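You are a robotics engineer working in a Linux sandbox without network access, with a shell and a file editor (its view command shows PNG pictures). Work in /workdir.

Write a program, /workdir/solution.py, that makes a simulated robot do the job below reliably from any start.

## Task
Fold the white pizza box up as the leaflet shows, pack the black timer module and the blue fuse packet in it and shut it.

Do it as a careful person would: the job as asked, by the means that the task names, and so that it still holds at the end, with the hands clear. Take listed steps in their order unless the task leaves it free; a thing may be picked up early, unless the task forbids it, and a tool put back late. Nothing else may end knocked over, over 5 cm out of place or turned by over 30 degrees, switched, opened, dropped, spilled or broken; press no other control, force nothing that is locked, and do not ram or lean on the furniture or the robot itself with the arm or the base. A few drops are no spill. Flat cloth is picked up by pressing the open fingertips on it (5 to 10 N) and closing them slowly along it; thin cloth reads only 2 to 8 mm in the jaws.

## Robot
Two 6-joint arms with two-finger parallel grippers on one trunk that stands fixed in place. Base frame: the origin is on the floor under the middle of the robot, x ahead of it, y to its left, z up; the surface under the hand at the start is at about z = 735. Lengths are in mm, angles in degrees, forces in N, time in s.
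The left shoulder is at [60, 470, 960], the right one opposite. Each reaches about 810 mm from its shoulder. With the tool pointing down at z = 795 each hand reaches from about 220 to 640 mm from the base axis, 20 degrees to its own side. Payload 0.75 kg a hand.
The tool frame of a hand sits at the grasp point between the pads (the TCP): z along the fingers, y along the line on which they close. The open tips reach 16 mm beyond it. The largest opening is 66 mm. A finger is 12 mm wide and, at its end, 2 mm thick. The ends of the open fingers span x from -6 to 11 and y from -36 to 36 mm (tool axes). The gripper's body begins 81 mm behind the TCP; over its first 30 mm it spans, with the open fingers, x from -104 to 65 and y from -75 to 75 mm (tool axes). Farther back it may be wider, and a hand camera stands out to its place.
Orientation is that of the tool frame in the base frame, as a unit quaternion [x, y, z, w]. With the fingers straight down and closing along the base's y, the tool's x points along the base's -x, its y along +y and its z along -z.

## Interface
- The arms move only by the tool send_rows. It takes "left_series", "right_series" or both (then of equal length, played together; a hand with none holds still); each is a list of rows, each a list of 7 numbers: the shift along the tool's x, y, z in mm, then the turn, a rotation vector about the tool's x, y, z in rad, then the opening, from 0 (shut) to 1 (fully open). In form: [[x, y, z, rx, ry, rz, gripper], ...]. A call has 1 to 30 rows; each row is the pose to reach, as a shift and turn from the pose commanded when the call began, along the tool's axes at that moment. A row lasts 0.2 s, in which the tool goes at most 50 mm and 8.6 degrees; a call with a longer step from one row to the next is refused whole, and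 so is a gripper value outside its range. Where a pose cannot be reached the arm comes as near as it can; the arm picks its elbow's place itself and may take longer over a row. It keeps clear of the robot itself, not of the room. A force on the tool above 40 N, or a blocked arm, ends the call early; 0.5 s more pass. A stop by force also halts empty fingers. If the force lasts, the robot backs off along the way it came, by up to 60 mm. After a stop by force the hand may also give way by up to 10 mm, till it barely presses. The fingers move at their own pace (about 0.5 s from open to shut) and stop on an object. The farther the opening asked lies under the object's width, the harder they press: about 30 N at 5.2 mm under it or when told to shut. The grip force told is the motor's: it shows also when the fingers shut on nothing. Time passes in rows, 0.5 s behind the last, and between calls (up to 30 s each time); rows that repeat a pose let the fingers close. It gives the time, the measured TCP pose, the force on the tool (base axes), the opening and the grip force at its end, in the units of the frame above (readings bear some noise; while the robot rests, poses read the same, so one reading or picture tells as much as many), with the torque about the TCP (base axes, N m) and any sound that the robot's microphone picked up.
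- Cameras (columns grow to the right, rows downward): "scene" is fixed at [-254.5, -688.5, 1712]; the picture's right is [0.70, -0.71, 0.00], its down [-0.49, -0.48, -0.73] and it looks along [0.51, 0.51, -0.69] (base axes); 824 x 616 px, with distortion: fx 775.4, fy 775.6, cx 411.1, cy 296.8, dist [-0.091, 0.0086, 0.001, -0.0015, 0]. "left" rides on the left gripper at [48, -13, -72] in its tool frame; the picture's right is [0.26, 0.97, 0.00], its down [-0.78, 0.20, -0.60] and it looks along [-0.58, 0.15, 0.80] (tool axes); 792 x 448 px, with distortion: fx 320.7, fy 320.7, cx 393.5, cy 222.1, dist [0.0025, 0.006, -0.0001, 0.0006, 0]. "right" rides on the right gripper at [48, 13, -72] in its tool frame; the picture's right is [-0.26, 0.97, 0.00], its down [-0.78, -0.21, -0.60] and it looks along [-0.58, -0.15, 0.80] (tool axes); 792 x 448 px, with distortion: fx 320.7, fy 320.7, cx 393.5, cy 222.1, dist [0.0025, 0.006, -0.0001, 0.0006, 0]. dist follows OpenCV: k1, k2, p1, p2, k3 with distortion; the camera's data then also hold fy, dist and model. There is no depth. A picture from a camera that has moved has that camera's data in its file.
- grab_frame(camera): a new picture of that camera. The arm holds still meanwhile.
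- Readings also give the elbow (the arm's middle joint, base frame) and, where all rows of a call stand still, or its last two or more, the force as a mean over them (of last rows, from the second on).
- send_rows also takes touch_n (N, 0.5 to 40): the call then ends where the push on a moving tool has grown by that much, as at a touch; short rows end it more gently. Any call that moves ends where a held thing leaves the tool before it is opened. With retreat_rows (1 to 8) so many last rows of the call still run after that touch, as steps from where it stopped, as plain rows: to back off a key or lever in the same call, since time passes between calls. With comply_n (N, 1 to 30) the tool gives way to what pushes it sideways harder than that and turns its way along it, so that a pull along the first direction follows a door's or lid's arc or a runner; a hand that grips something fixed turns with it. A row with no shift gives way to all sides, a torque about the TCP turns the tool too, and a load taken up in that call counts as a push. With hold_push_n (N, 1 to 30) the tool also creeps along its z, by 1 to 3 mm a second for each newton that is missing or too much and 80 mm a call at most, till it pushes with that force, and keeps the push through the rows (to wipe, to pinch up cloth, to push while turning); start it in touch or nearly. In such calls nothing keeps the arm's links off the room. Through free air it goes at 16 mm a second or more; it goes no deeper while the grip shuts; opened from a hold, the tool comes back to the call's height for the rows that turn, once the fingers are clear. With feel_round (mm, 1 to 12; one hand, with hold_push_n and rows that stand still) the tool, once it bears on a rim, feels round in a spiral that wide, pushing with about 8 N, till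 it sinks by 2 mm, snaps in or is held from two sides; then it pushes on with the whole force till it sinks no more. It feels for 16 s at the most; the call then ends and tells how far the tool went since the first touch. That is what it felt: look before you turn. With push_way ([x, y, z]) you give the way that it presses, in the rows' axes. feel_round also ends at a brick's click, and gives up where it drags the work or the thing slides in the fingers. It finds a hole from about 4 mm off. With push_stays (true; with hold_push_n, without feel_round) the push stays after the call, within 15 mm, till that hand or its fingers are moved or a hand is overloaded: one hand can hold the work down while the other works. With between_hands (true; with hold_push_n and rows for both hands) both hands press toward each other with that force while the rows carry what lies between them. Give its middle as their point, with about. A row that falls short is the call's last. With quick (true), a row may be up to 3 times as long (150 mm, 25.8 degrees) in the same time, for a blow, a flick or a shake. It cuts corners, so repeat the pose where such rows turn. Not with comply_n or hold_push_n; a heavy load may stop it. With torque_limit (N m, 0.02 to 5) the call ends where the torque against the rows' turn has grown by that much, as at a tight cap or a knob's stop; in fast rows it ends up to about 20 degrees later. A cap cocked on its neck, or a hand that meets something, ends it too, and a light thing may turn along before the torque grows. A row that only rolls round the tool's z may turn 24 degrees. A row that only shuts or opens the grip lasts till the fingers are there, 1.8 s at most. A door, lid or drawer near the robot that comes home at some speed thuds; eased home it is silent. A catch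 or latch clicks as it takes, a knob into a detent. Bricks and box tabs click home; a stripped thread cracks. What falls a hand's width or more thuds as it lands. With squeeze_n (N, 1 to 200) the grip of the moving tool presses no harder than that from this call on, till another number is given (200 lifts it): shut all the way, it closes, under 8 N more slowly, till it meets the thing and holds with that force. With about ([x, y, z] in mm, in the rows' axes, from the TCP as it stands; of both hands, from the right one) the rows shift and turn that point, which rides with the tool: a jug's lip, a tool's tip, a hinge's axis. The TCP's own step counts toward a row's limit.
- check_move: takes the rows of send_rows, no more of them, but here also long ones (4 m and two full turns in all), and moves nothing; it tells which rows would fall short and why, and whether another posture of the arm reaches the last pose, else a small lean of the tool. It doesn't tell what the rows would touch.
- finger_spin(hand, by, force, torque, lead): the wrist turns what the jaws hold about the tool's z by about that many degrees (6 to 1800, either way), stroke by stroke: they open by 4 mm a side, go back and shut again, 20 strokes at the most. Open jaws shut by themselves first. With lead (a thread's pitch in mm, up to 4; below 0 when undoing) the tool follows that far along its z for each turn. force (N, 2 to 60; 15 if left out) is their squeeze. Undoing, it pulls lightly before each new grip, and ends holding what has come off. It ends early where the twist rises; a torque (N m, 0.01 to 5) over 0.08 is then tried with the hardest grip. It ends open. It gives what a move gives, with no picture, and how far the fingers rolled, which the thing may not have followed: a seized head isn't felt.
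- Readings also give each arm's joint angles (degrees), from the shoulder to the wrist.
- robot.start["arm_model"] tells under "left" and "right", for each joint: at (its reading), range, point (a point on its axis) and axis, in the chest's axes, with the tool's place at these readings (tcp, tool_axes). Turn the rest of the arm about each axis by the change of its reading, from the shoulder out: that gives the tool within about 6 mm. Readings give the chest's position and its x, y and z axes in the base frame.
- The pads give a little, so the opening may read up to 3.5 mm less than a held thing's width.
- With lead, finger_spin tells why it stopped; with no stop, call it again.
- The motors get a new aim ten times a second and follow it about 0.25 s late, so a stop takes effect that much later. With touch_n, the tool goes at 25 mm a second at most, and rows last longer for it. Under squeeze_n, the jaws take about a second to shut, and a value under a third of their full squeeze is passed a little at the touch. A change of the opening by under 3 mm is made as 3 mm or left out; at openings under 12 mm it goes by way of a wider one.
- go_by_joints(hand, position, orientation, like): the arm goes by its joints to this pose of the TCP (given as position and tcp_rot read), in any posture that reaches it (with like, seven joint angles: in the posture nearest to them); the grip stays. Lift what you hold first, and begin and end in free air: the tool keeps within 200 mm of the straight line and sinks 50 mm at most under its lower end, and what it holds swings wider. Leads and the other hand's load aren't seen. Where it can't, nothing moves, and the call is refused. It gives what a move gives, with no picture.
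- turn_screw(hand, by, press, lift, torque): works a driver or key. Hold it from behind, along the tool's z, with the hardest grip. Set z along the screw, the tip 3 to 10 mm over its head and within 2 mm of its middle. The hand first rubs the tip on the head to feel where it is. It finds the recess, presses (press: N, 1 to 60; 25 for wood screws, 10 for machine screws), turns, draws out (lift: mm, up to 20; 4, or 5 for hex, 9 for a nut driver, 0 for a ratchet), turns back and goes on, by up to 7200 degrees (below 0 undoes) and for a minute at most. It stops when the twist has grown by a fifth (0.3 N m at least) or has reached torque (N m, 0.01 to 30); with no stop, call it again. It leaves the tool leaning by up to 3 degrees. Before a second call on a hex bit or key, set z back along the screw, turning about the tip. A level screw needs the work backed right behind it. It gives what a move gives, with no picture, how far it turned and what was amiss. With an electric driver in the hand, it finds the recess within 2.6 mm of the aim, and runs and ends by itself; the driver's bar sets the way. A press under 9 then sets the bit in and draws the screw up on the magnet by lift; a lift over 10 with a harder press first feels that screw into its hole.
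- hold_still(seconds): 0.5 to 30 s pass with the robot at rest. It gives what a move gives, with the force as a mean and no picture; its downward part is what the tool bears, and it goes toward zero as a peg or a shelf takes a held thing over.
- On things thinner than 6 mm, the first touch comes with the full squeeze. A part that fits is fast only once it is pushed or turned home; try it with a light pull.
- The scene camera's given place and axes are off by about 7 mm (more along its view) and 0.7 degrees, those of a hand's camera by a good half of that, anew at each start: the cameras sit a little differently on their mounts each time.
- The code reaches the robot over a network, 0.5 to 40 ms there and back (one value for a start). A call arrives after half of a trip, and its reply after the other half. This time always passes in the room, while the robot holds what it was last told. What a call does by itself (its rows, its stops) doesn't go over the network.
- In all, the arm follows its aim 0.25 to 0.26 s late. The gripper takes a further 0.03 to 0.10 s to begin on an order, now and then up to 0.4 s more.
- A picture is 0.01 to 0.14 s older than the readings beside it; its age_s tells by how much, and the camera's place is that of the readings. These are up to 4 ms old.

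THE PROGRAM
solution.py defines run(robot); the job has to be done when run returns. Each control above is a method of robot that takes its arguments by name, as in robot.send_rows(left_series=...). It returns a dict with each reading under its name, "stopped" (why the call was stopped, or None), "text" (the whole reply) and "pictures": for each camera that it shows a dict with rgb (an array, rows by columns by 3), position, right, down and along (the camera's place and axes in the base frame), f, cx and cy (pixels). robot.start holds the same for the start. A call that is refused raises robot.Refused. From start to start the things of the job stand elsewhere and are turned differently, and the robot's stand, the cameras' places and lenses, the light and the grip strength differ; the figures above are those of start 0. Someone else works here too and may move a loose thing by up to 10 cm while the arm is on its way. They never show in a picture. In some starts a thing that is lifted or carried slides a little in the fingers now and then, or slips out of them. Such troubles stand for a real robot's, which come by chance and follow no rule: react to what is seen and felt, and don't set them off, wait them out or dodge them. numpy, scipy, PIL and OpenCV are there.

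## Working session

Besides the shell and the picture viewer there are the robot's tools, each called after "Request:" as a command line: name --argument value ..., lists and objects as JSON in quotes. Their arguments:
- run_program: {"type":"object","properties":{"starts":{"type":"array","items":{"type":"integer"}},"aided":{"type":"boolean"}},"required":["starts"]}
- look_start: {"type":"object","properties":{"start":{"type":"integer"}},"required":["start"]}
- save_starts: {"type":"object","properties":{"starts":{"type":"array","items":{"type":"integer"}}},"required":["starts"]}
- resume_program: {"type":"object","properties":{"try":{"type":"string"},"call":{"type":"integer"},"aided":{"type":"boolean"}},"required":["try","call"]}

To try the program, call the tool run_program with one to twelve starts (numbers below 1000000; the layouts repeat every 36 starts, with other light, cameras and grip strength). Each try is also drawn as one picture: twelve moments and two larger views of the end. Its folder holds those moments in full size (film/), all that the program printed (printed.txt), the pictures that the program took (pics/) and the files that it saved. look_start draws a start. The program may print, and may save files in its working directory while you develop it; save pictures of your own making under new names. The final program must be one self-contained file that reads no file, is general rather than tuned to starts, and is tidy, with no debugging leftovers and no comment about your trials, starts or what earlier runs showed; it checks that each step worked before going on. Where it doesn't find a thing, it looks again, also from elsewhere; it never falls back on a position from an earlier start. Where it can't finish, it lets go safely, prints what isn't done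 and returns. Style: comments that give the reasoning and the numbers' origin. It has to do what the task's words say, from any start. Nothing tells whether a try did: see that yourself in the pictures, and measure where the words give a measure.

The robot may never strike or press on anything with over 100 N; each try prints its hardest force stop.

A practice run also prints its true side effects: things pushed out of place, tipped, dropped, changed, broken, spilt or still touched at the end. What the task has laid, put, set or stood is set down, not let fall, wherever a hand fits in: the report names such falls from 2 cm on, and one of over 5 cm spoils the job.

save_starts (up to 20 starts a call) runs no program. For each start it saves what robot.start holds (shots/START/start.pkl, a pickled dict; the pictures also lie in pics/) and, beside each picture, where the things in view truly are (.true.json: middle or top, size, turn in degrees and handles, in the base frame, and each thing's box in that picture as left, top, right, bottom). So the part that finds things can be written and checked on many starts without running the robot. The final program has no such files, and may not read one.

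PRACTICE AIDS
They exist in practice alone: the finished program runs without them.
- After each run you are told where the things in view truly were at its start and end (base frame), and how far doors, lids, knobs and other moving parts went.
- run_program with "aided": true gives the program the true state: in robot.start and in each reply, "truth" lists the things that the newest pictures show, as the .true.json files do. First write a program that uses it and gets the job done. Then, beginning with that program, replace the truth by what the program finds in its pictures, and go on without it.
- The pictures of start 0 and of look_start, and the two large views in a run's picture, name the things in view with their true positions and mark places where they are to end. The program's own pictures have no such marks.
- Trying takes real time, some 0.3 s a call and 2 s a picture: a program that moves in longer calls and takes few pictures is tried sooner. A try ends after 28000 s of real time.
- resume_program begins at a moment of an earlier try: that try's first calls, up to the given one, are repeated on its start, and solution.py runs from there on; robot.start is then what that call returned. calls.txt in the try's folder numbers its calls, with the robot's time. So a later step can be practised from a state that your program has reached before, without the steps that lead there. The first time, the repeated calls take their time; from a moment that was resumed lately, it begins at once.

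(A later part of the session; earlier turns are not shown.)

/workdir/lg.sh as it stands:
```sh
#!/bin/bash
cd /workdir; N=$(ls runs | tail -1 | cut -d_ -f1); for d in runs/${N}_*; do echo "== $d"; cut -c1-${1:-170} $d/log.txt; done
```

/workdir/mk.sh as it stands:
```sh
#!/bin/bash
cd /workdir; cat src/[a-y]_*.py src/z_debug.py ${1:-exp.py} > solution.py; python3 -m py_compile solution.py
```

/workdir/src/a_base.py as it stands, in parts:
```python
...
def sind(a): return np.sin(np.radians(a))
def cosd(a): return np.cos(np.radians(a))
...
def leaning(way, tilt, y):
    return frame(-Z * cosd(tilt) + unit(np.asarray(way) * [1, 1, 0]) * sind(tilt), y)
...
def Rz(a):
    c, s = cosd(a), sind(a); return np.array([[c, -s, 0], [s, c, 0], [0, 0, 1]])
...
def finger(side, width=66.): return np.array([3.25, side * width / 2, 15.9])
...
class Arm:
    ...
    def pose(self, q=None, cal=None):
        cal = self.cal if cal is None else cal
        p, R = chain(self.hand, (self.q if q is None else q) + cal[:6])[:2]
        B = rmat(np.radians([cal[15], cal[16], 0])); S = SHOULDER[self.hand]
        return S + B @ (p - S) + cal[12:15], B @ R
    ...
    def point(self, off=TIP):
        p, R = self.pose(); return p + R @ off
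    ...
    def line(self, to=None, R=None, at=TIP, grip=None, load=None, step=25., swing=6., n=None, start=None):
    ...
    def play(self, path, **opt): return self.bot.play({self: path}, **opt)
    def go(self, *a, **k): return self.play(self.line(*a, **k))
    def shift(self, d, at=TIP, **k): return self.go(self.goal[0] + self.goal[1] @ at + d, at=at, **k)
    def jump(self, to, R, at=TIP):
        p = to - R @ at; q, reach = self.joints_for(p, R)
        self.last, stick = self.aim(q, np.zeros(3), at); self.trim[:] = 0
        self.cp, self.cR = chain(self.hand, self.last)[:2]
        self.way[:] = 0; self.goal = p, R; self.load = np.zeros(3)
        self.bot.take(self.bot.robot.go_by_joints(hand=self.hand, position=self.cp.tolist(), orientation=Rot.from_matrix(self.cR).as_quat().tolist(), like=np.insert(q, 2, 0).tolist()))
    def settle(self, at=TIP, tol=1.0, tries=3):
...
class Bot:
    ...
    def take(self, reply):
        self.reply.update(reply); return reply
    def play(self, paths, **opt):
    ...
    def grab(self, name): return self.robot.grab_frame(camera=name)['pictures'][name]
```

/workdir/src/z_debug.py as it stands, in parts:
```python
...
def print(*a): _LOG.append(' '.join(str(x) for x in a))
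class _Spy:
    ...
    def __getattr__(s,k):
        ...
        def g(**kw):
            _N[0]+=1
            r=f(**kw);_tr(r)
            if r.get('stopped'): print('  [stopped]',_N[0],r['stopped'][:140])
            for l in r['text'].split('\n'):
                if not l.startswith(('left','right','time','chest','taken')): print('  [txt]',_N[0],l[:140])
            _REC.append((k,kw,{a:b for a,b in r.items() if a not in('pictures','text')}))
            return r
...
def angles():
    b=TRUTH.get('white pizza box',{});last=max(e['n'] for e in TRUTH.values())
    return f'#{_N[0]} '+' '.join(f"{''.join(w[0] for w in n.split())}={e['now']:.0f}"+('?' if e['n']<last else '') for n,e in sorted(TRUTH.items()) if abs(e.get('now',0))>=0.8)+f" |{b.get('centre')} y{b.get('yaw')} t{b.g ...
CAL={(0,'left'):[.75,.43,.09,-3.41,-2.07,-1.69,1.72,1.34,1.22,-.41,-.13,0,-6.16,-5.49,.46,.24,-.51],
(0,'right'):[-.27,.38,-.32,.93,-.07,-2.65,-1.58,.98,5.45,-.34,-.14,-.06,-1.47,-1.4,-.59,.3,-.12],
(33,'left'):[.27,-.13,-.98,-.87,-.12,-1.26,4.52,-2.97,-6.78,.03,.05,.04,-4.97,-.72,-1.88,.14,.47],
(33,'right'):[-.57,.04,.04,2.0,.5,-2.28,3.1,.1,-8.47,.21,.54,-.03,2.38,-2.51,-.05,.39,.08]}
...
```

```bash
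cd /workdir
python3 - <<'E'
s=open('/workdir/src/z_debug.py').read()
s=s.replace("""            for l in r['text']""","""            for a,b in r.items():
                if 'reach' in a or 'sound' in a or not a.startswith(('left','right','time','chest','taken','stopped','text','pictures','truth')): print('  [key]',_N[0],a[:12],str(b)[:130])
            for l in r['text']""")
open('/workdir/src/z_debug.py','w').write(s)
E
cat > exp.py <<'E'
BP=[401.1,39.2,-3.2]
U=Rz(BP[2])@X;V=Rz(BP[2])@Y
def W(u,v,h): return np.array([BP[0],BP[1],735.])+U*u+V*v+Z*h
def loc(p): return Rz(-BP[2])@(p-W(0,0,0))
def main(robot):
    B=Bot(robot);L,R=B.left,B.right
    for A in(L,R): A.cal=np.array(CAL[33,A.hand],float);A.goal=A.pose()
    L.go(grip=0,n=2)
    t=W(-10,25,5);RL=leaning(-V+U*.0,42,U)
    if RL[:,0]@V<0: RL=leaning(-V,42,-U)
    L.jump(t+Z*40,RL);L.go(t+Z*8);L.settle();print('settled',loc(L.point()),L.q)
    L.go(t,load=-Z*10,n=3);print('held',loc(L.point()),L.force)
    v=-45;f=finger(1)
    def look(s):
        B.grab('right');print(s,loc(R.point(f)),R.force,loc(L.point()),L.force,angles())
    def arc(a,r0,push,lift):
        n=U*sind(a)+Z*cosd(a);r=-U*cosd(a)+Z*sind(a)
        return (W(-91.5,v,1.5)+r*r0-n*(1.5)-RR@f,RR,1,-r*push+n*lift,f)
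    RR=leaning(U,8,-U);R.jump(W(-142,v,40),RR,f);push=7
    R.go(W(-142,v,8),RR,f);R.settle(f)
    R.go(W(-138,v,0),at=f,load=-Z*2,n=3);print('land',loc(R.point(f)),R.force)
    B.play({R:R.line(W(-134.3,v,0),at=f,load=-Z*1.5+U*push,n=3),L:L.line(load=-Z*10-U*push*.7,n=3)});look('push')
    R.play([arc(a,42.8,push,2) for a in np.arange(5,56,5)]);look('lift55')
    B.play({R:R.line(R.point(f)-U*25,at=f,n=3),L:L.line(load=-Z*11,n=3)});look('free')
    if TRUTH['left side']['now']<8: return
    for top in(70,90,110,130,150,170):
        R.go(W(-138,v,R.point(f)[2]-735),at=f);R.go(W(-138,v,8),RR,at=f)
        R.go(W(-120,v,8),at=f,n=3)
        R.play([arc(a,32,0,2) for a in np.arange(20,top+1,10)]);look(f'at{top}')
        R.play([arc(a,32,0,0) for a in np.arange(top-10,19,-10)]);look('free')
    B.take(robot.hold_still(seconds=30));look('free30');B.grab('scene')
E
./mk.sh
```

```text
(no output)
```

Request:
run_program --starts '[33]' --aided true

```text
start 33: the program ran to its end; ended at 19 s after 19 calls; force stops 0; side effects: ship box is still touched; picture: runs/013_start33/film.png
truly, at the start (base frame, mm): white pizza box middle [401.0, 39.0, 736.0], turned -3.0 degrees; black timer module middle [427.0, -329.0, 752.0], turned -172.0 degrees; white pizza box inside top [401.0, 41.0, 738.0], turned -3.0 degrees; blue fuse packet middle [416.0, -250.0, 752.0], turned -172.0 degrees; white pizza box left side middle [288.0, 46.0, 736.0], turned to 0.0 degrees (shut 90.0, open 0.0); white pizza box left back ear middle [293.0, 128.0, 736.0], turned to 0.0 degrees (shut 90.0, open 0.0); white pizza box back wall middle [405.0, 122.0, 736.0], turned to -0.0 degrees (shut 90.0, open 0.0); white pizza box front wall middle [396.0, -44.0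, 736.0], turned to -0.0 degrees (shut 90.0, open 0.0); white pizza box left front ear middle [283.0, -39.0, 736.0], turned to -0.0 degrees (shut 90.0, open 0.0); white pizza box wall top middle [394.0, -69.0, 736.0], turned to -0.0 degrees (shut 90.0, open 0.0); white pizza box inner wall middle [393.0, -93.0, 736.0], turned to 0.0 degrees (shut 90.0, open 0.0); white pizza box left lid wing middle [308.0, 209.0, 736.0], turned to 0.0 degrees (shut 90.0, open 0.0); white pizza box lid middle [410.0, 200.0, 736.0], turned to -0.0 degrees (shut 90.0, open 0.0); white pizza box right side middle [514.0, 32.0, 736.0], turned to 0.0 degrees (shut 90.0, open 0.0); small goods board middle [421.0, -284.0, 739.0], turned -172.0 degrees; white pizza box right back ear middle [518.0, 115.0, 736.0], turned to 0.0 degrees (shut 90.0, open 0.0)
truly, at the end (base frame, mm): white pizza box middle [402.0, 38.0, 736.0], turned -3.0 degrees; black timer module middle [427.0, -329.0, 752.0], turned -172.0 degrees; white pizza box inside top [402.0, 39.0, 738.0], turned -3.0 degrees; blue fuse packet middle [416.0, -250.0, 752.0], turned -172.0 degrees; white pizza box back wall middle [407.0, 121.0, 737.0], turned to 0.0 degrees (shut 90.0, open 0.0); white pizza box left front ear middle [284.0, -41.0, 737.0], turned to 0.0 degrees (shut 90.0, open 0.0); white pizza box left side middle [289.0, 44.0, 737.0], turned to 0.8 degrees (shut 90.0, open 0.0); white pizza box front wall middle [397.0, -46.0, 737.0], turned to 0.0 degrees (shut 90.0, open 0.0); white pizza box left back ear middle [294.0, 126.0, 737.0], turned to 0.0 degrees (shut 90.0, open 0.0); white pizza box wall top middle [396.0, -70.0, 737.0], turned to -0.0 degrees (shut 90.0, open 0.0); white pizza box lid middle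 [411.0, 199.0, 737.0], turned to -0.0 degrees (shut 90.0, open 0.0); white pizza box right side middle [515.0, 31.0, 737.0], turned to 0.0 degrees (shut 90.0, open 0.0); white pizza box right back ear middle [519.0, 114.0, 737.0], turned to 0.0 degrees (shut 90.0, open 0.0); white pizza box inner wall middle [394.0, -95.0, 737.0], turned to -0.0 degrees (shut 90.0, open 0.0); white pizza box left lid wing middle [308.0, 207.0, 737.0], turned to 0.0 degrees (shut 90.0, open 0.0); white pizza box right lid wing middle [514.0, 195.0, 737.0], turned to 0.0 degrees (shut 90.0, open 0.0)
truly, parts that move: white pizza box left side turns from 90 (shut) to 0 (open) degrees: 0 at the start, 0 to 0.8 on the way, 0.8 at the end; white pizza box left back ear turns from 90 (shut) to 0 (open) degrees: 0 at the start, 0 to 0 on the way, 0 at the end; white pizza box back wall turns from 90 (shut) to 0 (open) degrees: -0 at the start, -0 to -0 on the way, 0 at the end; white pizza box front wall turns from 90 (shut) to 0 (open) degrees: -0 at the start, -0 to -0 on the way, 0 at the end; white pizza box left front ear turns from 90 (shut) to 0 (open) degrees: -0 at the start, -0 to -0 on the way, 0 at the end; white pizza box wall top turns from 90 (shut) to 0 (open) degrees: -0 at the start, -0 to -0 on the way, -0 at the end; white pizza box inner wall turns from 90 (shut) to 0 (open) degrees: 0 at the start, 0 to 0 on the way, -0 at the end; white pizza box left lid wing turns from 90 (shut) to 0 (open) degrees: 0 at the start, 0 to 0 on the way, 0 at the end
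```

```bash
cd /workdir; ./lg.sh
```

```text
== runs/013_start33
settled [-10.4  25.2  12.5] [  36.9   41.4  100.1   73.    35.8 -114.6]
held [-11.7  27.4   6.4] [-3.8  4.6 19.6]
land [-139.8  -44.8   -0.3] [-3.5 -4.9  4.2]
push [-134.5  -44.5    0.1] [-10.5  -5.4   3.5] [-12.1  27.1   6. ] [ 3.6  2.5 17.6] #15  |[401.0, 39.0, 736.0] y-3.0 t0
lift55 [-96.7 -53.6  32.8] [-1.6 -2.1 -0.9] [-12.   26.8   6.3] [ 4.2  2.6 17.2] #17 ls=1 |[401.0, 39.0, 736.0] y-3.0 t0
free [-121.8  -53.1   33.5] [ 1.3  3.9 -2.4] [-10.9  25.4   6.7] [-5.9  5.2 13.9] #19 ls=1 |[402.0, 38.0, 736.0] y-3.0 t0
```

```bash
cd /workdir; python3 - <<'E'
s=open('exp.py').read()
a=s.index("    R.go(W(-142,v,8),RR,f)");b=s.index("    for top in")
s=s[:a]+'''    for k in range(4):
        R.go(W(-142,v,8),RR,f);R.settle(f)
        R.go(W(-137,v,0),at=f,load=-Z*1,n=3);print('land',loc(R.point(f)),R.force)
        B.play({R:R.line(W(-134.3,v,0),at=f,load=U*push,n=3),L:L.line(load=-Z*10-U*push*.7,n=3)});look('push')
        for a in (1,2,4,7):
            R.play([arc(a,42.8,push,0)]);look(f'lift{a}')
        if TRUTH['left side']['now']>2:
            R.play([arc(a,42.8,push,2) for a in np.arange(10,56,5)]);look('lift55')
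        B.play({R:R.line(R.point(f)-U*25,at=f,n=3),L:L.line(load=-Z*11,n=3)});look('free')
        if TRUTH['left side']['now']>12: break
    else: return
'''+s[b:]
open('exp.py','w').write(s)
E
./mk.sh
```

```text
(no output)
```

Request:
run_program --starts '[33]' --aided true

```text
start 33: the program ran to its end; ended at 58 s after 81 calls; force stops 0; side effects: ship box is still touched; picture: runs/014_start33/film.png
truly, at the start (base frame, mm): white pizza box middle [401.0, 39.0, 736.0], turned -3.0 degrees; black timer module middle [427.0, -329.0, 752.0], turned -172.0 degrees; white pizza box inside top [401.0, 41.0, 738.0], turned -3.0 degrees; blue fuse packet middle [416.0, -250.0, 752.0], turned -172.0 degrees; white pizza box left side middle [288.0, 46.0, 736.0], turned to 0.0 degrees (shut 90.0, open 0.0); white pizza box left back ear middle [293.0, 128.0, 736.0], turned to 0.0 degrees (shut 90.0, open 0.0); white pizza box back wall middle [405.0, 122.0, 736.0], turned to -0.0 degrees (shut 90.0, open 0.0); white pizza box front wall middle [396.0, -44.0, 736.0], turned to -0.0 degrees (shut 90.0, open 0.0); white pizza box left front ear middle [283.0, -39.0, 736.0], turned to -0.0 degrees (shut 90.0, open 0.0); white pizza box wall top middle [394.0, -69.0, 736.0], turned to -0.0 degrees (shut 90.0, open 0.0); white pizza box inner wall middle [393.0, -93.0, 736.0], turned to 0.0 degrees (shut 90.0, open 0.0); white pizza box left lid wing middle [308.0, 209.0, 736.0], turned to 0.0 degrees (shut 90.0, open 0.0); white pizza box lid middle [410.0, 200.0, 736.0], turned to -0.0 degrees (shut 90.0, open 0.0); white pizza box right side middle [514.0, 32.0, 736.0], turned to 0.0 degrees (shut 90.0, open 0.0); small goods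 board middle [421.0, -284.0, 739.0], turned -172.0 degrees; white pizza box right back ear middle [518.0, 115.0, 736.0], turned to 0.0 degrees (shut 90.0, open 0.0)
truly, at the end (base frame, mm): white pizza box middle [403.0, 37.0, 736.0], turned -1.0 degrees; black timer module middle [427.0, -329.0, 752.0], turned -172.0 degrees; white pizza box inside top [403.0, 38.0, 738.0], turned -1.0 degrees; blue fuse packet middle [416.0, -250.0, 752.0], turned -172.0 degrees; white pizza box back wall middle [405.0, 120.0, 737.0], turned to 0.0 degrees (shut 90.0, open 0.0); white pizza box left front ear middle [289.0, -47.0, 737.0], turned to 0.0 degrees (shut 90.0, open 0.0); white pizza box left side middle [290.0, 39.0, 737.0], turned to 0.1 degrees (shut 90.0, open 0.0); white pizza box left back ear middle [292.0, 121.0, 737.0], turned to 0.0 degrees (shut 90.0, open 0.0); white pizza box front wall middle [402.0, -47.0, 737.0], turned to 0.0 degrees (shut 90.0, open 0.0); white pizza box wall top middle [401.0, -71.0, 737.0], turned to -0.0 degrees (shut 90.0, open 0.0); white pizza box lid middle [406.0, 198.0, 737.0], turned to -0.0 degrees (shut 90.0, open 0.0); white pizza box right side middle [516.0, 35.0, 737.0], turned to 0.0 degrees (shut 90.0, open 0.0); white pizza box right back ear middle [517.0, 118.0, 737.0], turned to 0.0 degrees (shut 90.0, open 0.0); white pizza box inner wall middle [401.0, -96.0, 737.0], turned to -0.0 degrees (shut 90.0, open 0.0); white pizza box left lid wing middle [303.0, 202.0, 737.0], turned to 0.0 degrees (shut 90.0, open 0.0); white pizza box right lid wing middle [509.0, 199.0, 737.0], turned to 0.0 degrees (shut 90.0, open 0.0)
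truly, parts that move: white pizza box left side turns from 90 (shut) to 0 (open) degrees: 0 at the start, 0 to 4.7 on the way, 0.1 at the end; white pizza box left back ear turns from 90 (shut) to 0 (open) degrees: 0 at the start, 0 to 0 on the way, 0 at the end; white pizza box back wall turns from 90 (shut) to 0 (open) degrees: -0 at the start, -0 to -0 on the way, 0 at the end; white pizza box front wall turns from 90 (shut) to 0 (open) degrees: -0 at the start, -0 to -0 on the way, 0 at the end; white pizza box left front ear turns from 90 (shut) to 0 (open) degrees: -0 at the start, -0 to -0 on the way, 0 at the end; white pizza box wall top turns from 90 (shut) to 0 (open) degrees: -0 at the start, -0 to -0 on the way, -0 at the end; white pizza box inner wall turns from 90 (shut) to 0 (open) degrees: 0 at the start, 0 to 0 on the way, -0 at the end; white pizza box left lid wing turns from 90 (shut) to 0 (open) degrees: 0 at the start, 0 to 0 on the way, 0 at the end
```

```bash
cd /workdir; ./lg.sh
```

```text
== runs/014_start33
settled [-9.3 25.6 12.2] [  36.9   41.4  100.1   73.    35.5 -115. ]
held [-10.6  26.9   7. ] [-2.3  5.3 19. ]
land [-137.3  -43.4   -0.3] [-2.9 -4.2  2.5]
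push [-134.3  -43.8    1.5] [-9.4 -2.7 -1.3] [-10.8  27.6   6.8] [ 4.1  2.2 16.7] #12  |[401.0, 39.0, 736.0] y-3.0 t0
lift1 [-134.3  -44.     1.9] [-8.5 -0.9 -1.5] [-10.3  27.4   7.1] [ 4.3  1.1 15.2] #14 ls=1 |[401.0, 39.0, 736.0] y-3.0 t0
lift2 [-134.3  -44.     1.9] [-7.8  1.6 -2.9] [-10.6  27.6   6.2] [ 3.4  2.3 17. ] #16 ls=2 |[401.0, 39.0, 736.0] y-3.0 t0
lift4 [-134.3  -44.     1.9] [-6.6  3.9 -2.9] [-10.7  27.7   6.1] [ 4.4  2.  16.9] #18 ls=2 |[401.0, 39.0, 736.0] y-3.0 t0
lift7 [-133.6  -44.9    3.3] [-6.8  3.4 -3.3] [-10.7  27.7   6.1] [ 4.9  0.2 16.8] #20 ls=4 |[401.0, 39.0, 736.0] y-3.0 t0
lift55 [-95.7 -53.7  32.8] [-1.  -2.  -1.9] [-10.1  27.3   6.6] [ 4.2  3.2 16.8] #22  |[401.0, 39.0, 736.0] y-3.0 t0
free [-120.9  -53.4   32.6] [ 1.7  5.8 -1.4] [-10.3  26.7   6.9] [-5.6  4.7 14.1] #24  |[401.0, 39.0, 736.0] y-3.0 t0
land [-137.3  -43.9   -0.3] [-3.3 -5.5  2.2]
push [-133.   -44.6    0.5] [-9.2 -4.3 -1.8] [-10.2  26.3   7. ] [ 6.3  2.4 15.9] #31  |[402.0, 38.0, 736.0] y-3.0 t0
lift1 [-132.9  -44.9    1.4] [-8.2  0.  -0.9] [-10.2  26.3   7. ] [ 6.5  1.7 15.5] #33 ls=1 |[402.0, 38.0, 736.0] y-3.0 t0
lift2 [-132.9  -44.7    1. ] [-7.3  0.9 -2.7] [-10.2  26.3   7. ] [ 5.8  0.6 15.2] #35 ls=1 |[402.0, 38.0, 736.0] y-3.0 t0
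lift4 [-132.3  -45.8    1. ] [-4.9  3.1 -2.8] [-10.5  26.5   6.1] [ 4.9  1.2 15.2] #37 ls=2 |[402.0, 38.0, 736.0] y-2.0 t0
lift7 [-132.2  -45.6    3.7] [-5.   6.1 -3.7] [-10.5  26.5   6.1] [ 5.6  0.7 15.6] #39 ls=5 |[402.0, 38.0, 736.0] y-2.0 t0
lift55 [-96.3 -54.6  32.3] [-0.2 -1.4 -1.8] [-10.5  26.5   6.1] [ 5.8  2.  16.6] #41  |[402.0, 38.0, 736.0] y-2.0 t0
free [-120.5  -54.6   32.5] [ 3.1  4.9 -1.3] [-9.9 25.9  6.9] [-5.   4.4 13.9] #43  |[402.0, 38.0, 736.0] y-2.0 t0
land [-138.2  -44.9   -0.7] [-2.  -4.9  2.2]
push [-131.7  -45.2    1. ] [-8.  -2.3 -0.8] [-9.2 26.2  6.7] [ 5.3  1.7 16.1] #50  |[402.0, 38.0, 736.0] y-2.0 t0
lift1 [-131.7  -45.3    1.4] [-7.1  0.2 -2.8] [-9.9 26.1  6.6] [ 7.3  0.8 15.6] #52 ls=1 |[403.0, 38.0, 736.0] y-2.0 t0
lift2 [-131.8  -45.7    1.5] [-6.7  0.5 -3.2] [-9.8 26.   6.7] [ 6.8 -0.3 14.7] #54 ls=1 |[403.0, 38.0, 736.0] y-2.0 t0
lift4 [-131.9  -45.9    1.9] [-4.6  5.9 -2.5] [-9.8 25.9  6.8] [ 6.9 -0.1 15.3] #56 ls=2 |[403.0, 38.0, 736.0] y-2.0 t0
lift7 [-131.9  -46.3    3.7] [-6.2  3.7 -3.6] [-9.8 25.9  6.8] [ 7.4 -2.2 15.1] #58 ls=4 |[403.0, 37.0, 736.0] y-2.0 t0
lift55 [-97.2 -54.   32.8] [-1.4 -1.2 -0.9] [-9.7 25.7  7. ] [ 5.5  0.3 16.5] #60  |[402.0, 37.0, 736.0] y-2.0 t0
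free [-121.9  -53.7   32.6] [ 1.9  4.7 -0.8] [-10.4  25.8   5.9] [-4.7  4.7 14.4] #62  |[402.0, 37.0, 736.0] y-2.0 t0
land [-138.3  -43.8   -0.3] [-2.8 -4.5  3. ]
push [-130.9  -45.1    1.9] [-8.7 -2.6 -0.7] [-9.9 25.3  6.2] [ 5.7  1.7 16.4] #69 ls=2 |[403.0, 37.0, 736.0] y-1.0 t0
lift1 [-130.5  -45.8    2.3] [-6.8 -0.2 -2.4] [-9.1 25.8  6.3] [ 5.4  2.  16.8] #71 ls=3 |[403.0, 37.0, 736.0] y-1.0 t0
lift2 [-130.4  -45.5    2.3] [-6.6  2.4 -1.7] [-9.  25.7  6.4] [ 6.3  2.  15.7] #73 ls=3 |[403.0, 37.0, 736.0] y-1.0 t0
lift4 [-130.4  -45.4    2.8] [-5.5  2.6 -3. ] [-9.  25.7  6.4] [ 6.   2.  16.2] #75 ls=3 |[403.0, 37.0, 736.0] y-1.0 t0
lift7 [-130.6  -46.4    3.7] [-5.   3.4 -4. ] [-9.2 25.3  6.8] [ 6.2 -1.1 16.1] #77 ls=4 |[403.0, 37.0, 736.0] y-1.0 t0
lift55 [-96.6 -54.7  32.3] [-1.1 -1.8 -1.5] [-9.8 24.6  6.8] [ 5.6  0.6 17.3] #79  |[403.0, 37.0, 736.0] y-1.0 t0
free [-120.7  -54.1   32.1] [ 1.7  5.1 -1.3] [-10.2  24.6   5.9] [-4.4  3.3 13.4] #81  |[403.0, 37.0, 736.0] y-1.0 t0
```

```bash
cd /workdir; sed -i 's/push=7/push=13/; s/for a in (1,2,4,7):/for a in (3,7,11,15,20):/; s/np.arange(10,56,5)/np.arange(25,56,5)/; s/-Z\*10-U\*push\*.7/-Z*14-U*push*.8/; s/load=U\*push,n=3/load=U*push-Z*.5,n=3/' exp.py; sed -i 's/R.play(\[arc(a,42.8,push,0)\])/R.play([arc(a,42.8,push,min(2,a\/7))])/' exp.py; ./mk.sh
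```

```text
(no output)
```

Request:
run_program --starts '[33]' --aided true

```text
start 33: the program ran to its end; ended at 53 s after 82 calls; force stops 0; side effects: ship box is still touched; picture: runs/015_start33/film.png
truly, at the start (base frame, mm): white pizza box middle [401.0, 39.0, 736.0], turned -3.0 degrees; black timer module middle [427.0, -329.0, 752.0], turned -172.0 degrees; white pizza box inside top [401.0, 41.0, 738.0], turned -3.0 degrees; blue fuse packet middle [416.0, -250.0, 752.0], turned -172.0 degrees; white pizza box left side middle [288.0, 46.0, 736.0], turned to 0.0 degrees (shut 90.0, open 0.0); white pizza box left back ear middle [293.0, 128.0, 736.0], turned to 0.0 degrees (shut 90.0, open 0.0); white pizza box back wall middle [405.0, 122.0, 736.0], turned to -0.0 degrees (shut 90.0, open 0.0); white pizza box front wall middle [396.0, -44.0, 736.0], turned to -0.0 degrees (shut 90.0, open 0.0); white pizza box left front ear middle [283.0, -39.0, 736.0], turned to -0.0 degrees (shut 90.0, open 0.0); white pizza box wall top middle [394.0, -69.0, 736.0], turned to -0.0 degrees (shut 90.0, open 0.0); white pizza box inner wall middle [393.0, -93.0, 736.0], turned to 0.0 degrees (shut 90.0, open 0.0); white pizza box left lid wing middle [308.0, 209.0, 736.0], turned to 0.0 degrees (shut 90.0, open 0.0); white pizza box lid middle [410.0, 200.0, 736.0], turned to -0.0 degrees (shut 90.0, open 0.0); white pizza box right side middle [514.0, 32.0, 736.0], turned to 0.0 degrees (shut 90.0, open 0.0); small goods board middle [421.0, -284.0, 739.0], turned -172.0 degrees; white pizza box right back ear middle [518.0, 115.0, 736.0], turned to 0.0 degrees (shut 90.0, open 0.0)
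truly, at the end (base frame, mm): white pizza box middle [406.0, 37.0, 736.0], turned 3.0 degrees; black timer module middle [427.0, -329.0, 752.0], turned -172.0 degrees; white pizza box inside top [405.0, 38.0, 738.0], turned 3.0 degrees; blue fuse packet middle [416.0, -250.0, 752.0], turned -172.0 degrees; white pizza box back wall middle [401.0, 120.0, 737.0], turned to 0.0 degrees (shut 90.0, open 0.0); white pizza box left front ear middle [297.0, -55.0, 737.0], turned to 0.0 degrees (shut 90.0, open 0.0); white pizza box left side middle [293.0, 31.0, 737.0], turned to 2.3 degrees (shut 90.0, open 0.0); white pizza box front wall middle [410.0, -46.0, 737.0], turned to 0.0 degrees (shut 90.0, open 0.0); white pizza box wall top middle [412.0, -71.0, 737.0], turned to 0.0 degrees (shut 90.0, open 0.0); white pizza box left back ear middle [288.0, 113.0, 737.0], turned to 0.1 degrees (shut 90.0, open 0.0); white pizza box inner wall middle [413.0, -96.0, 737.0], turned to -0.0 degrees (shut 90.0, open 0.0); white pizza box lid middle [397.0, 198.0, 737.0], turned to -0.0 degrees (shut 90.0, open 0.0); white pizza box right side middle [519.0, 43.0, 737.0], turned to 0.0 degrees (shut 90.0, open 0.0); white pizza box right back ear middle [514.0, 125.0, 737.0], turned to 0.1 degrees (shut 90.0, open 0.0); white pizza box left lid wing middle [294.0, 195.0, 737.0], turned to 0.0 degrees (shut 90.0, open 0.0); white pizza box right lid wing middle [499.0, 206.0, 737.0], turned to 0.0 degrees (shut 90.0, open 0.0)
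truly, parts that move: white pizza box left side turns from 90 (shut) to 0 (open) degrees: 0 at the start, 0 to 12.1 on the way, 2.3 at the end; white pizza box left back ear turns from 90 (shut) to 0 (open) degrees: 0 at the start, 0 to 0.1 on the way, 0.1 at the end; white pizza box back wall turns from 90 (shut) to 0 (open) degrees: -0 at the start, -0 to 0.1 on the way, 0 at the end; white pizza box front wall turns from 90 (shut) to 0 (open) degrees: -0 at the start, -0 to -0 on the way, 0 at the end; white pizza box left front ear turns from 90 (shut) to 0 (open) degrees: -0 at the start, -0 to -0 on the way, 0 at the end; white pizza box wall top turns from 90 (shut) to 0 (open) degrees: -0 at the start, -0 to -0 on the way, 0 at the end; white pizza box inner wall turns from 90 (shut) to 0 (open) degrees: 0 at the start, 0 to 0 on the way, -0 at the end; white pizza box left lid wing turns from 90 (shut) to 0 (open) degrees: 0 at the start, 0 to 0 on the way, 0 at the end
```

```bash
cd /workdir; ./lg.sh
```

```text
== runs/015_start33
settled [-10.4  25.2  12.5] [  36.9   41.4  100.1   73.    35.8 -114.6]
held [-11.5  27.2   6.2] [-3.7  2.6 18.9]
land [-137.9  -44.1   -0.3] [-4.  -6.2  4.2]
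push [-133.6  -44.3    2.4] [-16.2  -3.9  -1.6] [-11.1  27.    6.7] [11.7  3.1 19.9] #12 ls=2 |[401.0, 39.0, 736.0] y-3.0 t0
lift3 [-133.8  -45.1    2.4] [-13.6  -0.2  -2.4] [-10.9  26.9   6.8] [12.9  2.2 19.8] #14 ls=2 |[401.0, 39.0, 736.0] y-3.0 t0
lift7 [-132.9  -45.4    2.4] [-13.5   1.9  -3.5] [-11.8  27.    6.6] [11.4  1.2 20.3] #16 ls=2 |[401.0, 39.0, 736.0] y-3.0 t0
lift11 [-132.9  -45.8    5.1] [-13.3   1.1  -3.4] [-11.3  26.7   7. ] [10.5  0.8 22.3] #18 ls=6 |[402.0, 39.0, 736.0] y-3.0 t0
lift15 [-132.2  -46.2    7.8] [-13.6   1.5  -3.3] [-11.6  27.2   6.6] [ 9.7  1.1 21.1] #20 ls=10 |[402.0, 39.0, 736.0] y-2.0 t0
lift20 [-131.6  -46.4    9.6] [-13.    1.6  -3.3] [-11.1  26.9   6.9] [ 9.5  1.8 21.8] #22 ls=12 |[402.0, 39.0, 736.0] y-2.0 t0
lift55 [-80.4 -64.3  25.9] [-1.3 -1.7  1.4] [-12.6  27.1   6.1] [ 8.3  4.  23.2] #24  |[401.0, 39.0, 736.0] y-2.0 t0
free [-104.5  -63.3   26.6] [ 2.   4.3 -2.5] [-11.6  25.6   6.7] [-2.7  2.   7.7] #26  |[403.0, 38.0, 736.0] y-2.0 t0
land [-138.2  -44.7   -0.3] [-3.4 -4.5  3.9]
push [-129.4  -46.     3.3] [-15.8  -1.9  -0.6] [-9.4 26.2  6.4] [14.1  0.1 20.6] #33 ls=3 |[404.0, 38.0, 736.0] y-1.0 t0
lift3 [-128.5  -46.3    3.3] [-14.    0.8  -1.9] [-9.8 26.1  6.5] [14.3 -0.2 19.8] #35 ls=3 |[404.0, 38.0, 736.0] y-1.0 t0
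lift7 [-128.8  -47.6    4.2] [-13.    0.8  -2.8] [-10.3  26.3   6.2] [13.1 -0.5 20.2] #37 ls=5 |[405.0, 38.0, 736.0] y-1.0 t0
lift11 [-127.9  -48.2    5.1] [-13.2   0.4  -2.8] [-10.3  26.3   6.2] [14.2  0.1 20.9] #39 ls=6 |[405.0, 38.0, 736.0] y-1.0 t0
lift15 [-127.7  -47.8    6.9] [-12.    2.5  -3.4] [-10.3  26.3   6.2] [12.9  0.4 20.4] #41 ls=8 |[405.0, 38.0, 736.0] y-1.0 t0
lift20 [-95.3 -57.1  14.5] [ 0.7 -0.3 -2. ] [-11.3  25.9   6.5] [10.   4.9 23.2] #43  |[404.0, 38.0, 736.0] y0.0 t0
free [-119.4  -57.8   14.1] [ 1.7  4.7 -0.8] [-12.2  25.1   6.3] [-3.7  3.2 11.3] #45  |[403.0, 38.0, 736.0] y0.0 t0
land [-137.5  -44.8   -0.3] [-3.6 -5.8  5.7]
push [-129.2  -46.     1.4] [-14.6  -2.7  -1. ] [-12.2  25.7   6.2] [11.6  0.9 18.9] #50 ls=1 |[404.0, 37.0, 736.0] y0.0 t0
lift3 [-129.2  -46.1    1.4] [-11.9   1.   -3.2] [-12.2  25.7   6.2] [11.6  0.5 19.8] #52 ls=1 |[404.0, 37.0, 736.0] y0.0 t0
lift7 [-128.5  -46.8    2.3] [-13.5   2.8  -1.9] [-12.2  25.7   6.2] [12.8  0.3 19.9] #54 ls=2 |[404.0, 38.0, 736.0] y0.0 t0
lift11 [-128.4  -46.8    4.2] [-12.    2.5  -4.4] [-12.2  25.7   6.2] [12.4 -0.4 20.2] #56 ls=5 |[404.0, 38.0, 736.0] y0.0 t0
lift15 [-127.6  -48.2    7.8] [-12.2   0.3  -2.8] [-12.6  25.6   6.3] [11.2  0.7 19.4] #58 ls=10 |[404.0, 38.0, 736.0] y1.0 t0
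lift20 [-126.7  -48.7    9.2] [-11.5   2.2  -2.5] [-12.6  25.6   6.3] [12.3  1.  19.7] #60 ls=12 |[405.0, 38.0, 736.0] y1.0 t0
lift55 [-79.4 -66.8  23.7] [-3.3 -3.4  0.8] [-14.5  24.9   6.4] [ 9.7  1.  21.9] #62  |[404.0, 38.0, 736.0] y2.0 t0
free [-103.4  -67.1   22.6] [ 2.7  4.2 -1.9] [-13.3  24.2   6. ] [-3.8  3.   9.9] #64  |[404.0, 37.0, 736.0] y2.0 t0
land [-137.1  -44.5    0.1] [-4.1 -6.3  4.1]
push [-126.3  -47.5    0.1] [-12.3  -2.4  -1.7] [-12.4  24.4   6.3] [11.1  1.8 21.4] #68  |[405.0, 37.0, 736.0] y2.0 t0
lift3 [-126.1  -47.2    1. ] [-11.7   1.7  -3.6] [-13.2  24.5   6.1] [12.3  0.9 21.1] #70  |[405.0, 37.0, 736.0] y2.0 t0
lift7 [-125.6  -49.2    1.9] [-12.2   1.8  -2.7] [-13.   24.2   6.4] [12.3 -0.5 20. ] #72 ls=3 |[406.0, 37.0, 736.0] y3.0 t0
lift11 [-125.4  -49.     3.7] [-11.5   2.2  -3.3] [-12.9  24.1   6.5] [12.1  0.3 20.9] #74 ls=5 |[406.0, 37.0, 736.0] y3.0 t0
lift15 [-125.3  -49.1    6.4] [-10.6   1.7  -3.5] [-13.   24.2   6.4] [11.1 -0.2 19.8] #76 ls=9 |[406.0, 37.0, 736.0] y3.0 t0
lift20 [-125.2  -49.1    9.2] [-11.    2.2  -3.8] [-13.4  24.3   6.3] [10.6  0.2 21.3] #78 ls=12 |[406.0, 37.0, 736.0] y3.0 t0
lift55 [-79.  -65.9  25.5] [-0.7 -2.5  0.5] [-13.9  24.    6.7] [ 8.3  2.6 22.7] #80 ls=2 |[405.0, 37.0, 736.0] y3.0 t0
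free [-102.1  -66.7   24.4] [ 2.6  4.1 -2.6] [-14.3  22.7   6.4] [-3.6  2.6 10. ] #82 ls=2 |[406.0, 37.0, 736.0] y3.0 t0
```

```bash
cd /workdir
cat > exp.py <<'E'
BP=[401.1,39.2,-3.2]
U=Rz(BP[2])@X;V=Rz(BP[2])@Y
def W(u,v,h): return np.array([BP[0],BP[1],735.])+U*u+V*v+Z*h
def loc(p): return Rz(-BP[2])@(p-W(0,0,0))
def main(robot):
    B=Bot(robot);L,R=B.left,B.right
    for A in(L,R): A.cal=np.array(CAL[33,A.hand],float);A.goal=A.pose()
    L.go(grip=0,n=2)
    t=W(-40,45,5);RL=leaning(-V+U*.0,42,U)
    if RL[:,0]@V<0: RL=leaning(-V,42,-U)
    L.jump(t+Z*40,RL);L.go(t+Z*8);L.settle()
    L.go(t,load=-Z*12,n=3);print('held',loc(L.point()),L.force)
    u=-108;f=finger(-1)
    def look(s):
        B.grab('right');print(s,loc(R.point(f)),R.force,angles())
    def arc(a,r0,push,lift,RR):
        n=V*sind(a)+Z*cosd(a);r=-V*cosd(a)+Z*sind(a)
        return (W(u,-58.2,1.5)+r*r0-n*(1.5)-RR@f,RR,1,-r*push+n*lift,f)
    RR=leaning(V,8,V);R.jump(W(u,-120,40),RR,f);push=6
    R.go(W(u,-120,8),RR,f);R.settle(f)
    R.go(W(u,-117,0),at=f,load=-Z*1,n=3);print('land',loc(R.point(f)),R.force)
    R.go(W(u,-114,0),at=f,load=V*push-Z*.5,n=3);look('push')
    for a in (5,10,20,30,40):
        R.play([arc(a,56,push,.5,RR)]*2);look(f'lift{a}')
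    R.go(R.point(f)-V*25,at=f,n=3);look('free')
    if TRUTH['left front ear']['now']<6: return
    for top in(50,70,90,110,130,150,175):
        R.go(W(u,-120,R.point(f)[2]-735),at=f);R.go(W(u,-120,4),RR,at=f)
        R.go(W(u,-100,4),at=f,n=3)
        if top==110: L.shift(Z*30);L.shift(V*120+Z*60)
        R.play([arc(a,40,0,1,RR) for a in np.arange(10,top+1,10)]);look(f'at{top}')
        R.play([arc(a,40,0,0,RR) for a in np.arange(top-10,9,-10)]);look('free')
    B.take(robot.hold_still(seconds=30));look('free30');B.grab('scene')
E
./mk.sh
```

```text
(no output)
```

Request:
run_program --starts '[33]' --aided true

```text
start 33: the program ran to its end; ended at 108 s after 76 calls; force stops 0; side effects: none; picture: runs/016_start33/film.png
truly, at the start (base frame, mm): white pizza box middle [401.0, 39.0, 736.0], turned -3.0 degrees; black timer module middle [427.0, -329.0, 752.0], turned -172.0 degrees; white pizza box inside top [401.0, 41.0, 738.0], turned -3.0 degrees; blue fuse packet middle [416.0, -250.0, 752.0], turned -172.0 degrees; white pizza box left side middle [288.0, 46.0, 736.0], turned to 0.0 degrees (shut 90.0, open 0.0); white pizza box left back ear middle [293.0, 128.0, 736.0], turned to 0.0 degrees (shut 90.0, open 0.0); white pizza box back wall middle [405.0, 122.0, 736.0], turned to -0.0 degrees (shut 90.0, open 0.0); white pizza box front wall middle [396.0, -44.0, 736.0], turned to -0.0 degrees (shut 90.0, open 0.0); white pizza box left front ear middle [283.0, -39.0, 736.0], turned to -0.0 degrees (shut 90.0, open 0.0); white pizza box wall top middle [394.0, -69.0, 736.0], turned to -0.0 degrees (shut 90.0, open 0.0); white pizza box inner wall middle [393.0, -93.0, 736.0], turned to 0.0 degrees (shut 90.0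, open 0.0); white pizza box left lid wing middle [308.0, 209.0, 736.0], turned to 0.0 degrees (shut 90.0, open 0.0); white pizza box lid middle [410.0, 200.0, 736.0], turned to -0.0 degrees (shut 90.0, open 0.0); white pizza box right side middle [514.0, 32.0, 736.0], turned to 0.0 degrees (shut 90.0, open 0.0); small goods board middle [421.0, -284.0, 739.0], turned -172.0 degrees; white pizza box right back ear middle [518.0, 115.0, 736.0], turned to 0.0 degrees (shut 90.0, open 0.0)
truly, at the end (base frame, mm): white pizza box middle [395.0, 57.0, 737.0], turned -7.0 degrees; black timer module middle [427.0, -329.0, 752.0], turned -172.0 degrees; white pizza box inside top [396.0, 58.0, 738.0], turned -7.0 degrees; blue fuse packet middle [416.0, -250.0, 752.0], turned -172.0 degrees; white pizza box left front ear middle [273.0, -10.0, 750.0], turned to 31.0 degrees (shut 90.0, open 0.0); white pizza box front wall middle [385.0, -26.0, 737.0], turned to 0.0 degrees (shut 90.0, open 0.0); white pizza box wall top middle [382.0, -51.0, 737.0], turned to -0.0 degrees (shut 90.0, open 0.0); white pizza box left side middle [283.0, 70.0, 737.0], turned to 0.0 degrees (shut 90.0, open 0.0); white pizza box inner wall middle [379.0, -75.0, 737.0], turned to 0.0 degrees (shut 90.0, open 0.0); white pizza box lid middle [415.0, 217.0, 737.0], turned to 0.0 degrees (shut 90.0, open 0.0); white pizza box left lid wing middle [313.0, 232.0, 737.0], turned to 0.0 degrees (shut 90.0, open 0.0); white pizza box back wall middle [406.0, 139.0, 737.0], turned to -0.0 degrees (shut 90.0, open 0.0); white pizza box lid flap middle [424.0, 290.0, 736.0], turned to -0.0 degrees (shut 90.0, open 0.0); white pizza box left back ear middle [293.0, 152.0, 737.0], turned to 0.0 degrees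 (shut 90.0, open 0.0); white pizza box right lid wing middle [517.0, 207.0, 737.0], turned to 0.0 degrees (shut 90.0, open 0.0); white pizza box right back ear middle [518.0, 125.0, 737.0], turned to 0.0 degrees (shut 90.0, open 0.0)
truly, parts that move: white pizza box left side turns from 90 (shut) to 0 (open) degrees: 0 at the start, 0 to 0.2 on the way, 0 at the end; white pizza box left back ear turns from 90 (shut) to 0 (open) degrees: 0 at the start, 0 to 0 on the way, 0 at the end; white pizza box back wall turns from 90 (shut) to 0 (open) degrees: -0 at the start, -0 to -0 on the way, -0 at the end; white pizza box front wall turns from 90 (shut) to 0 (open) degrees: -0 at the start, -0 to -0 on the way, 0 at the end; white pizza box left front ear turns from 90 (shut) to 0 (open) degrees: -0 at the start, -0 to 87.7 on the way, 31 at the end; white pizza box wall top turns from 90 (shut) to 0 (open) degrees: -0 at the start, -0 to -0 on the way, -0 at the end; white pizza box inner wall turns from 90 (shut) to 0 (open) degrees: 0 at the start, 0 to 0 on the way, 0 at the end; white pizza box left lid wing turns from 90 (shut) to 0 (open) degrees: 0 at the start, 0 to 0 on the way, 0 at the end
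```

```bash
cd /workdir; ./lg.sh
```

```text
== runs/016_start33
held [-39.8  46.8   6.9] [-3.5  4.5 21.4]
land [-106.8 -116.5    0. ] [-1.7 -4.2  4.3]
push [-107.1 -113.4    0.4] [ -3.5 -12.2   2.3] #10  |[401.0, 39.0, 736.0] y-3.0 t0
lift5 [-107. -113.    4.] [-1.3 -6.6 -2.2] #12 lfe=4 |[401.0, 39.0, 736.0] y-3.0 t0
lift10 [-107.7 -112.3    9.3] [-1.  -6.8 -2.4] #14 lfe=10 |[401.0, 39.0, 736.0] y-4.0 t0
lift20 [-107.2 -109.3   19.9] [-1.2 -6.5 -0.7] #16 lfe=21 |[401.0, 39.0, 736.0] y-4.0 t0
lift30 [-107.4 -105.8   28.2] [-0.4 -5.6 -0.3] #18 lfe=30 |[401.0, 39.0, 736.0] y-4.0 t0
lift40 [-107.2  -99.2   37.5] [ 0.3 -3.2 -1.1] #20 lfe=42 |[401.0, 39.0, 736.0] y-4.0 t0
free [-106.9 -124.    37. ] [ 1.5  3.  -1.6] #22 lfe=16 |[401.0, 39.0, 736.0] y-4.0 t0
at50 [-106.1  -84.3   32.2] [-0.9 -3.3  0.4] #27 lfe=58 |[401.0, 39.0, 736.0] y-4.0 t0
free [-107.4  -98.5    6.2] [ 0.4 -0.7  0.7] #29 lfe=34 |[401.0, 39.0, 736.0] y-4.0 t0
at70 [-107.   -72.5   40. ] [-2.3 -4.6 -0.3] #34 lfe=72 |[401.0, 39.0, 736.0] y-4.0 t0
free [-107.6  -98.7    7.1] [-0.3  0.6  2.1] #36 lfe=34 |[401.0, 39.0, 736.0] y-4.0 t0
at90 [-106.4  -59.9   42.4] [-0.9 -5.1  0.7] #41 lfe=88 |[401.0, 39.0, 736.0] y-4.0 t0
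free [-108.8  -97.4    6.2] [0.3 0.2 1.7] #43 lfe=42 |[401.0, 39.0, 736.0] y-4.0 t0
at110 [-107.2  -44.9   40.2] [-2.1 -4.3  1.4] #50 lfe=56 |[400.0, 70.0, 737.0] y-11.0 t0
free [-108.8  -97.7    7.1] [1.6 1.4 1. ] #52 lfe=34 |[400.0, 70.0, 737.0] y-11.0 t0
at130 [-106.4  -33.4   32.7] [-2.1 -5.2  0.7] #57 lfe=31 |[398.0, 65.0, 737.0] y-10.0 t0
free [-108.8  -97.9    6.2] [0.1 0.  1.9] #59 lfe=31 |[398.0, 65.0, 737.0] y-10.0 t0
at150 [-107.2  -25.    22.4] [-1.2 -4.3  2.2] #64 lfe=31 |[397.0, 59.0, 737.0] y-8.0 t0
free [-108.9  -96.7    7.1] [-0.1  1.2  0.9] #66 lfe=31 |[397.0, 59.0, 737.0] y-8.0 t0
at175 [-106.7  -20.4    8.5] [-1.1 -5.1  1.2] #71 lfe=31 |[395.0, 57.0, 737.0] y-7.0 t0
free [-109.4  -97.4    9.6] [-0.7  1.1  1.8] #73 lfe=31 |[395.0, 57.0, 737.0] y-7.0 t0
free30 [-108.3 -101.1    5.9] [ 0.2 -0.1  0.5] #75 lfe=31 |[395.0, 57.0, 737.0] y-7.0 t0
```

```bash
cd /workdir
python3 - <<'E'
s=open('exp.py').read()
s=s.replace("t=W(-40,45,5)","t=W(45,50,5)").replace("for a in (5,10,20,30,40):\n        R.play([arc(a,56,push,.5,RR)]*2);look(f'lift{a}')","R.play([arc(a,56,push,.5,RR) for a in range(3,43,4)]);look('lift')")
a=s.index("    for top in")
s=s[:a]+'''    R.go(W(u,-120,R.point(f)[2]-735),at=f);R.go(W(u,-120,6),RR,at=f)
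    for top,wait in((90,0),(90,0),(90,25),(120,0),(150,0),(175,0),(175,0),(175,20)):
        R.go(W(u,-100,6),at=f,n=3)
        R.play([arc(a,36,0,1,RR) for a in np.arange(10,top+1,10)]+[arc(top,36,0,2 if top<170 else 5,RR)])
        if wait: B.take(robot.hold_still(seconds=wait))
        look(f'at{top} {wait}')
        R.play([arc(a,36,0,0,RR) for a in np.arange(top-10,29,-10)]+[(W(u,-112,15)-RR@f,RR,1,np.zeros(3),f)]*2);look('free')
    B.take(robot.hold_still(seconds=30));look('free30');B.grab('scene')
'''
open('exp.py','w').write(s)
E
./mk.sh
```

```text
(no output)
```

Request:
run_program --starts '[33]' --aided true

```text
start 33: the program ran to its end; ended at 19 s after 19 calls; force stops 0; side effects: ship box is still touched; picture: runs/017_start33/film.png
truly, at the start (base frame, mm): white pizza box middle [401.0, 39.0, 736.0], turned -3.0 degrees; black timer module middle [427.0, -329.0, 752.0], turned -172.0 degrees; white pizza box inside top [401.0, 41.0, 738.0], turned -3.0 degrees; blue fuse packet middle [416.0, -250.0, 752.0], turned -172.0 degrees; white pizza box left side middle [288.0, 46.0, 736.0], turned to 0.0 degrees (shut 90.0, open 0.0); white pizza box left back ear middle [293.0, 128.0, 736.0], turned to 0.0 degrees (shut 90.0, open 0.0); white pizza box back wall middle [405.0, 122.0, 736.0], turned to -0.0 degrees (shut 90.0, open 0.0); white pizza box front wall middle [396.0, -44.0, 736.0], turned to -0.0 degrees (shut 90.0, open 0.0); white pizza box left front ear middle [283.0, -39.0, 736.0], turned to -0.0 degrees (shut 90.0, open 0.0); white pizza box wall top middle [394.0, -69.0, 736.0], turned to -0.0 degrees (shut 90.0, open 0.0); white pizza box inner wall middle [393.0, -93.0, 736.0], turned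 to 0.0 degrees (shut 90.0, open 0.0); white pizza box left lid wing middle [308.0, 209.0, 736.0], turned to 0.0 degrees (shut 90.0, open 0.0); white pizza box lid middle [410.0, 200.0, 736.0], turned to -0.0 degrees (shut 90.0, open 0.0); white pizza box right side middle [514.0, 32.0, 736.0], turned to 0.0 degrees (shut 90.0, open 0.0); small goods board middle [421.0, -284.0, 739.0], turned -172.0 degrees; white pizza box right back ear middle [518.0, 115.0, 736.0], turned to 0.0 degrees (shut 90.0, open 0.0)
truly, at the end (base frame, mm): white pizza box middle [400.0, 41.0, 736.0], turned -5.0 degrees; white pizza box inside top [400.0, 43.0, 738.0], turned -5.0 degrees; blue fuse packet middle [416.0, -250.0, 752.0], turned -172.0 degrees; white pizza box back wall middle [408.0, 124.0, 737.0], turned to 0.0 degrees (shut 90.0, open 0.0); white pizza box left front ear middle [280.0, -33.0, 737.0], turned to 0.7 degrees (shut 90.0, open 0.0); white pizza box right back ear middle [520.0, 113.0, 737.0], turned to 0.1 degrees (shut 90.0, open 0.0); white pizza box right side middle [513.0, 31.0, 737.0], turned to 0.0 degrees (shut 90.0, open 0.0); white pizza box lid middle [415.0, 202.0, 737.0], turned to -0.0 degrees (shut 90.0, open 0.0); white pizza box left side middle [287.0, 52.0, 737.0], turned to 0.0 degrees (shut 90.0, open 0.0); white pizza box wall top middle [390.0, -67.0, 737.0], turned to -0.0 degrees (shut 90.0, open 0.0); white pizza box front wall middle [392.0, -42.0, 737.0], turned to 0.0 degrees (shut 90.0, open 0.0); white pizza box right lid wing middle [517.0, 195.0, 737.0], turned to 0.0 degrees (shut 90.0, open 0.0); white pizza box inner wall middle [388.0, -91.0, 737.0], turned to -0.0 degrees (shut 90.0, open 0.0); white pizza box left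 back ear middle [295.0, 134.0, 737.0], turned to 0.0 degrees (shut 90.0, open 0.0); white pizza box right front ear middle [505.0, -54.0, 737.0], turned to -0.0 degrees (shut 90.0, open 0.0); white pizza box left lid wing middle [313.0, 214.0, 737.0], turned to -0.0 degrees (shut 90.0, open 0.0)
truly, parts that move: white pizza box left side turns from 90 (shut) to 0 (open) degrees: 0 at the start, 0 to 0 on the way, 0 at the end; white pizza box left back ear turns from 90 (shut) to 0 (open) degrees: 0 at the start, 0 to 0 on the way, 0 at the end; white pizza box back wall turns from 90 (shut) to 0 (open) degrees: -0 at the start, -0 to -0 on the way, 0 at the end; white pizza box front wall turns from 90 (shut) to 0 (open) degrees: -0 at the start, -0 to -0 on the way, 0 at the end; white pizza box left front ear turns from 90 (shut) to 0 (open) degrees: -0 at the start, -0 to 0.7 on the way, 0.7 at the end; white pizza box wall top turns from 90 (shut) to 0 (open) degrees: -0 at the start, -0 to -0 on the way, -0 at the end; white pizza box inner wall turns from 90 (shut) to 0 (open) degrees: 0 at the start, 0 to 0 on the way, -0 at the end; white pizza box left lid wing turns from 90 (shut) to 0 (open) degrees: 0 at the start, 0 to 0 on the way, -0 at the end
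```

```bash
cd /workdir; ./lg.sh
```

```text
== runs/017_start33
held [43.4 53.   6.5] [-4.4  4.4 22.4]
land [-106.6 -117.     0. ] [-1.9 -4.8  3. ]
push [-109.7 -108.5    1.2] [-2.9 -8.4  1.4] #15  |[400.0, 41.0, 736.0] y-5.0 t0
lift [-112.   -96.2   34.6] [-0.3 -0.2 -1.7] #17  |[400.0, 41.0, 736.0] y-5.0 t0
free [-111.3 -120.6   34.6] [ 1.6  3.6 -2. ] #19  |[400.0, 41.0, 736.0] y-5.0 t0
```

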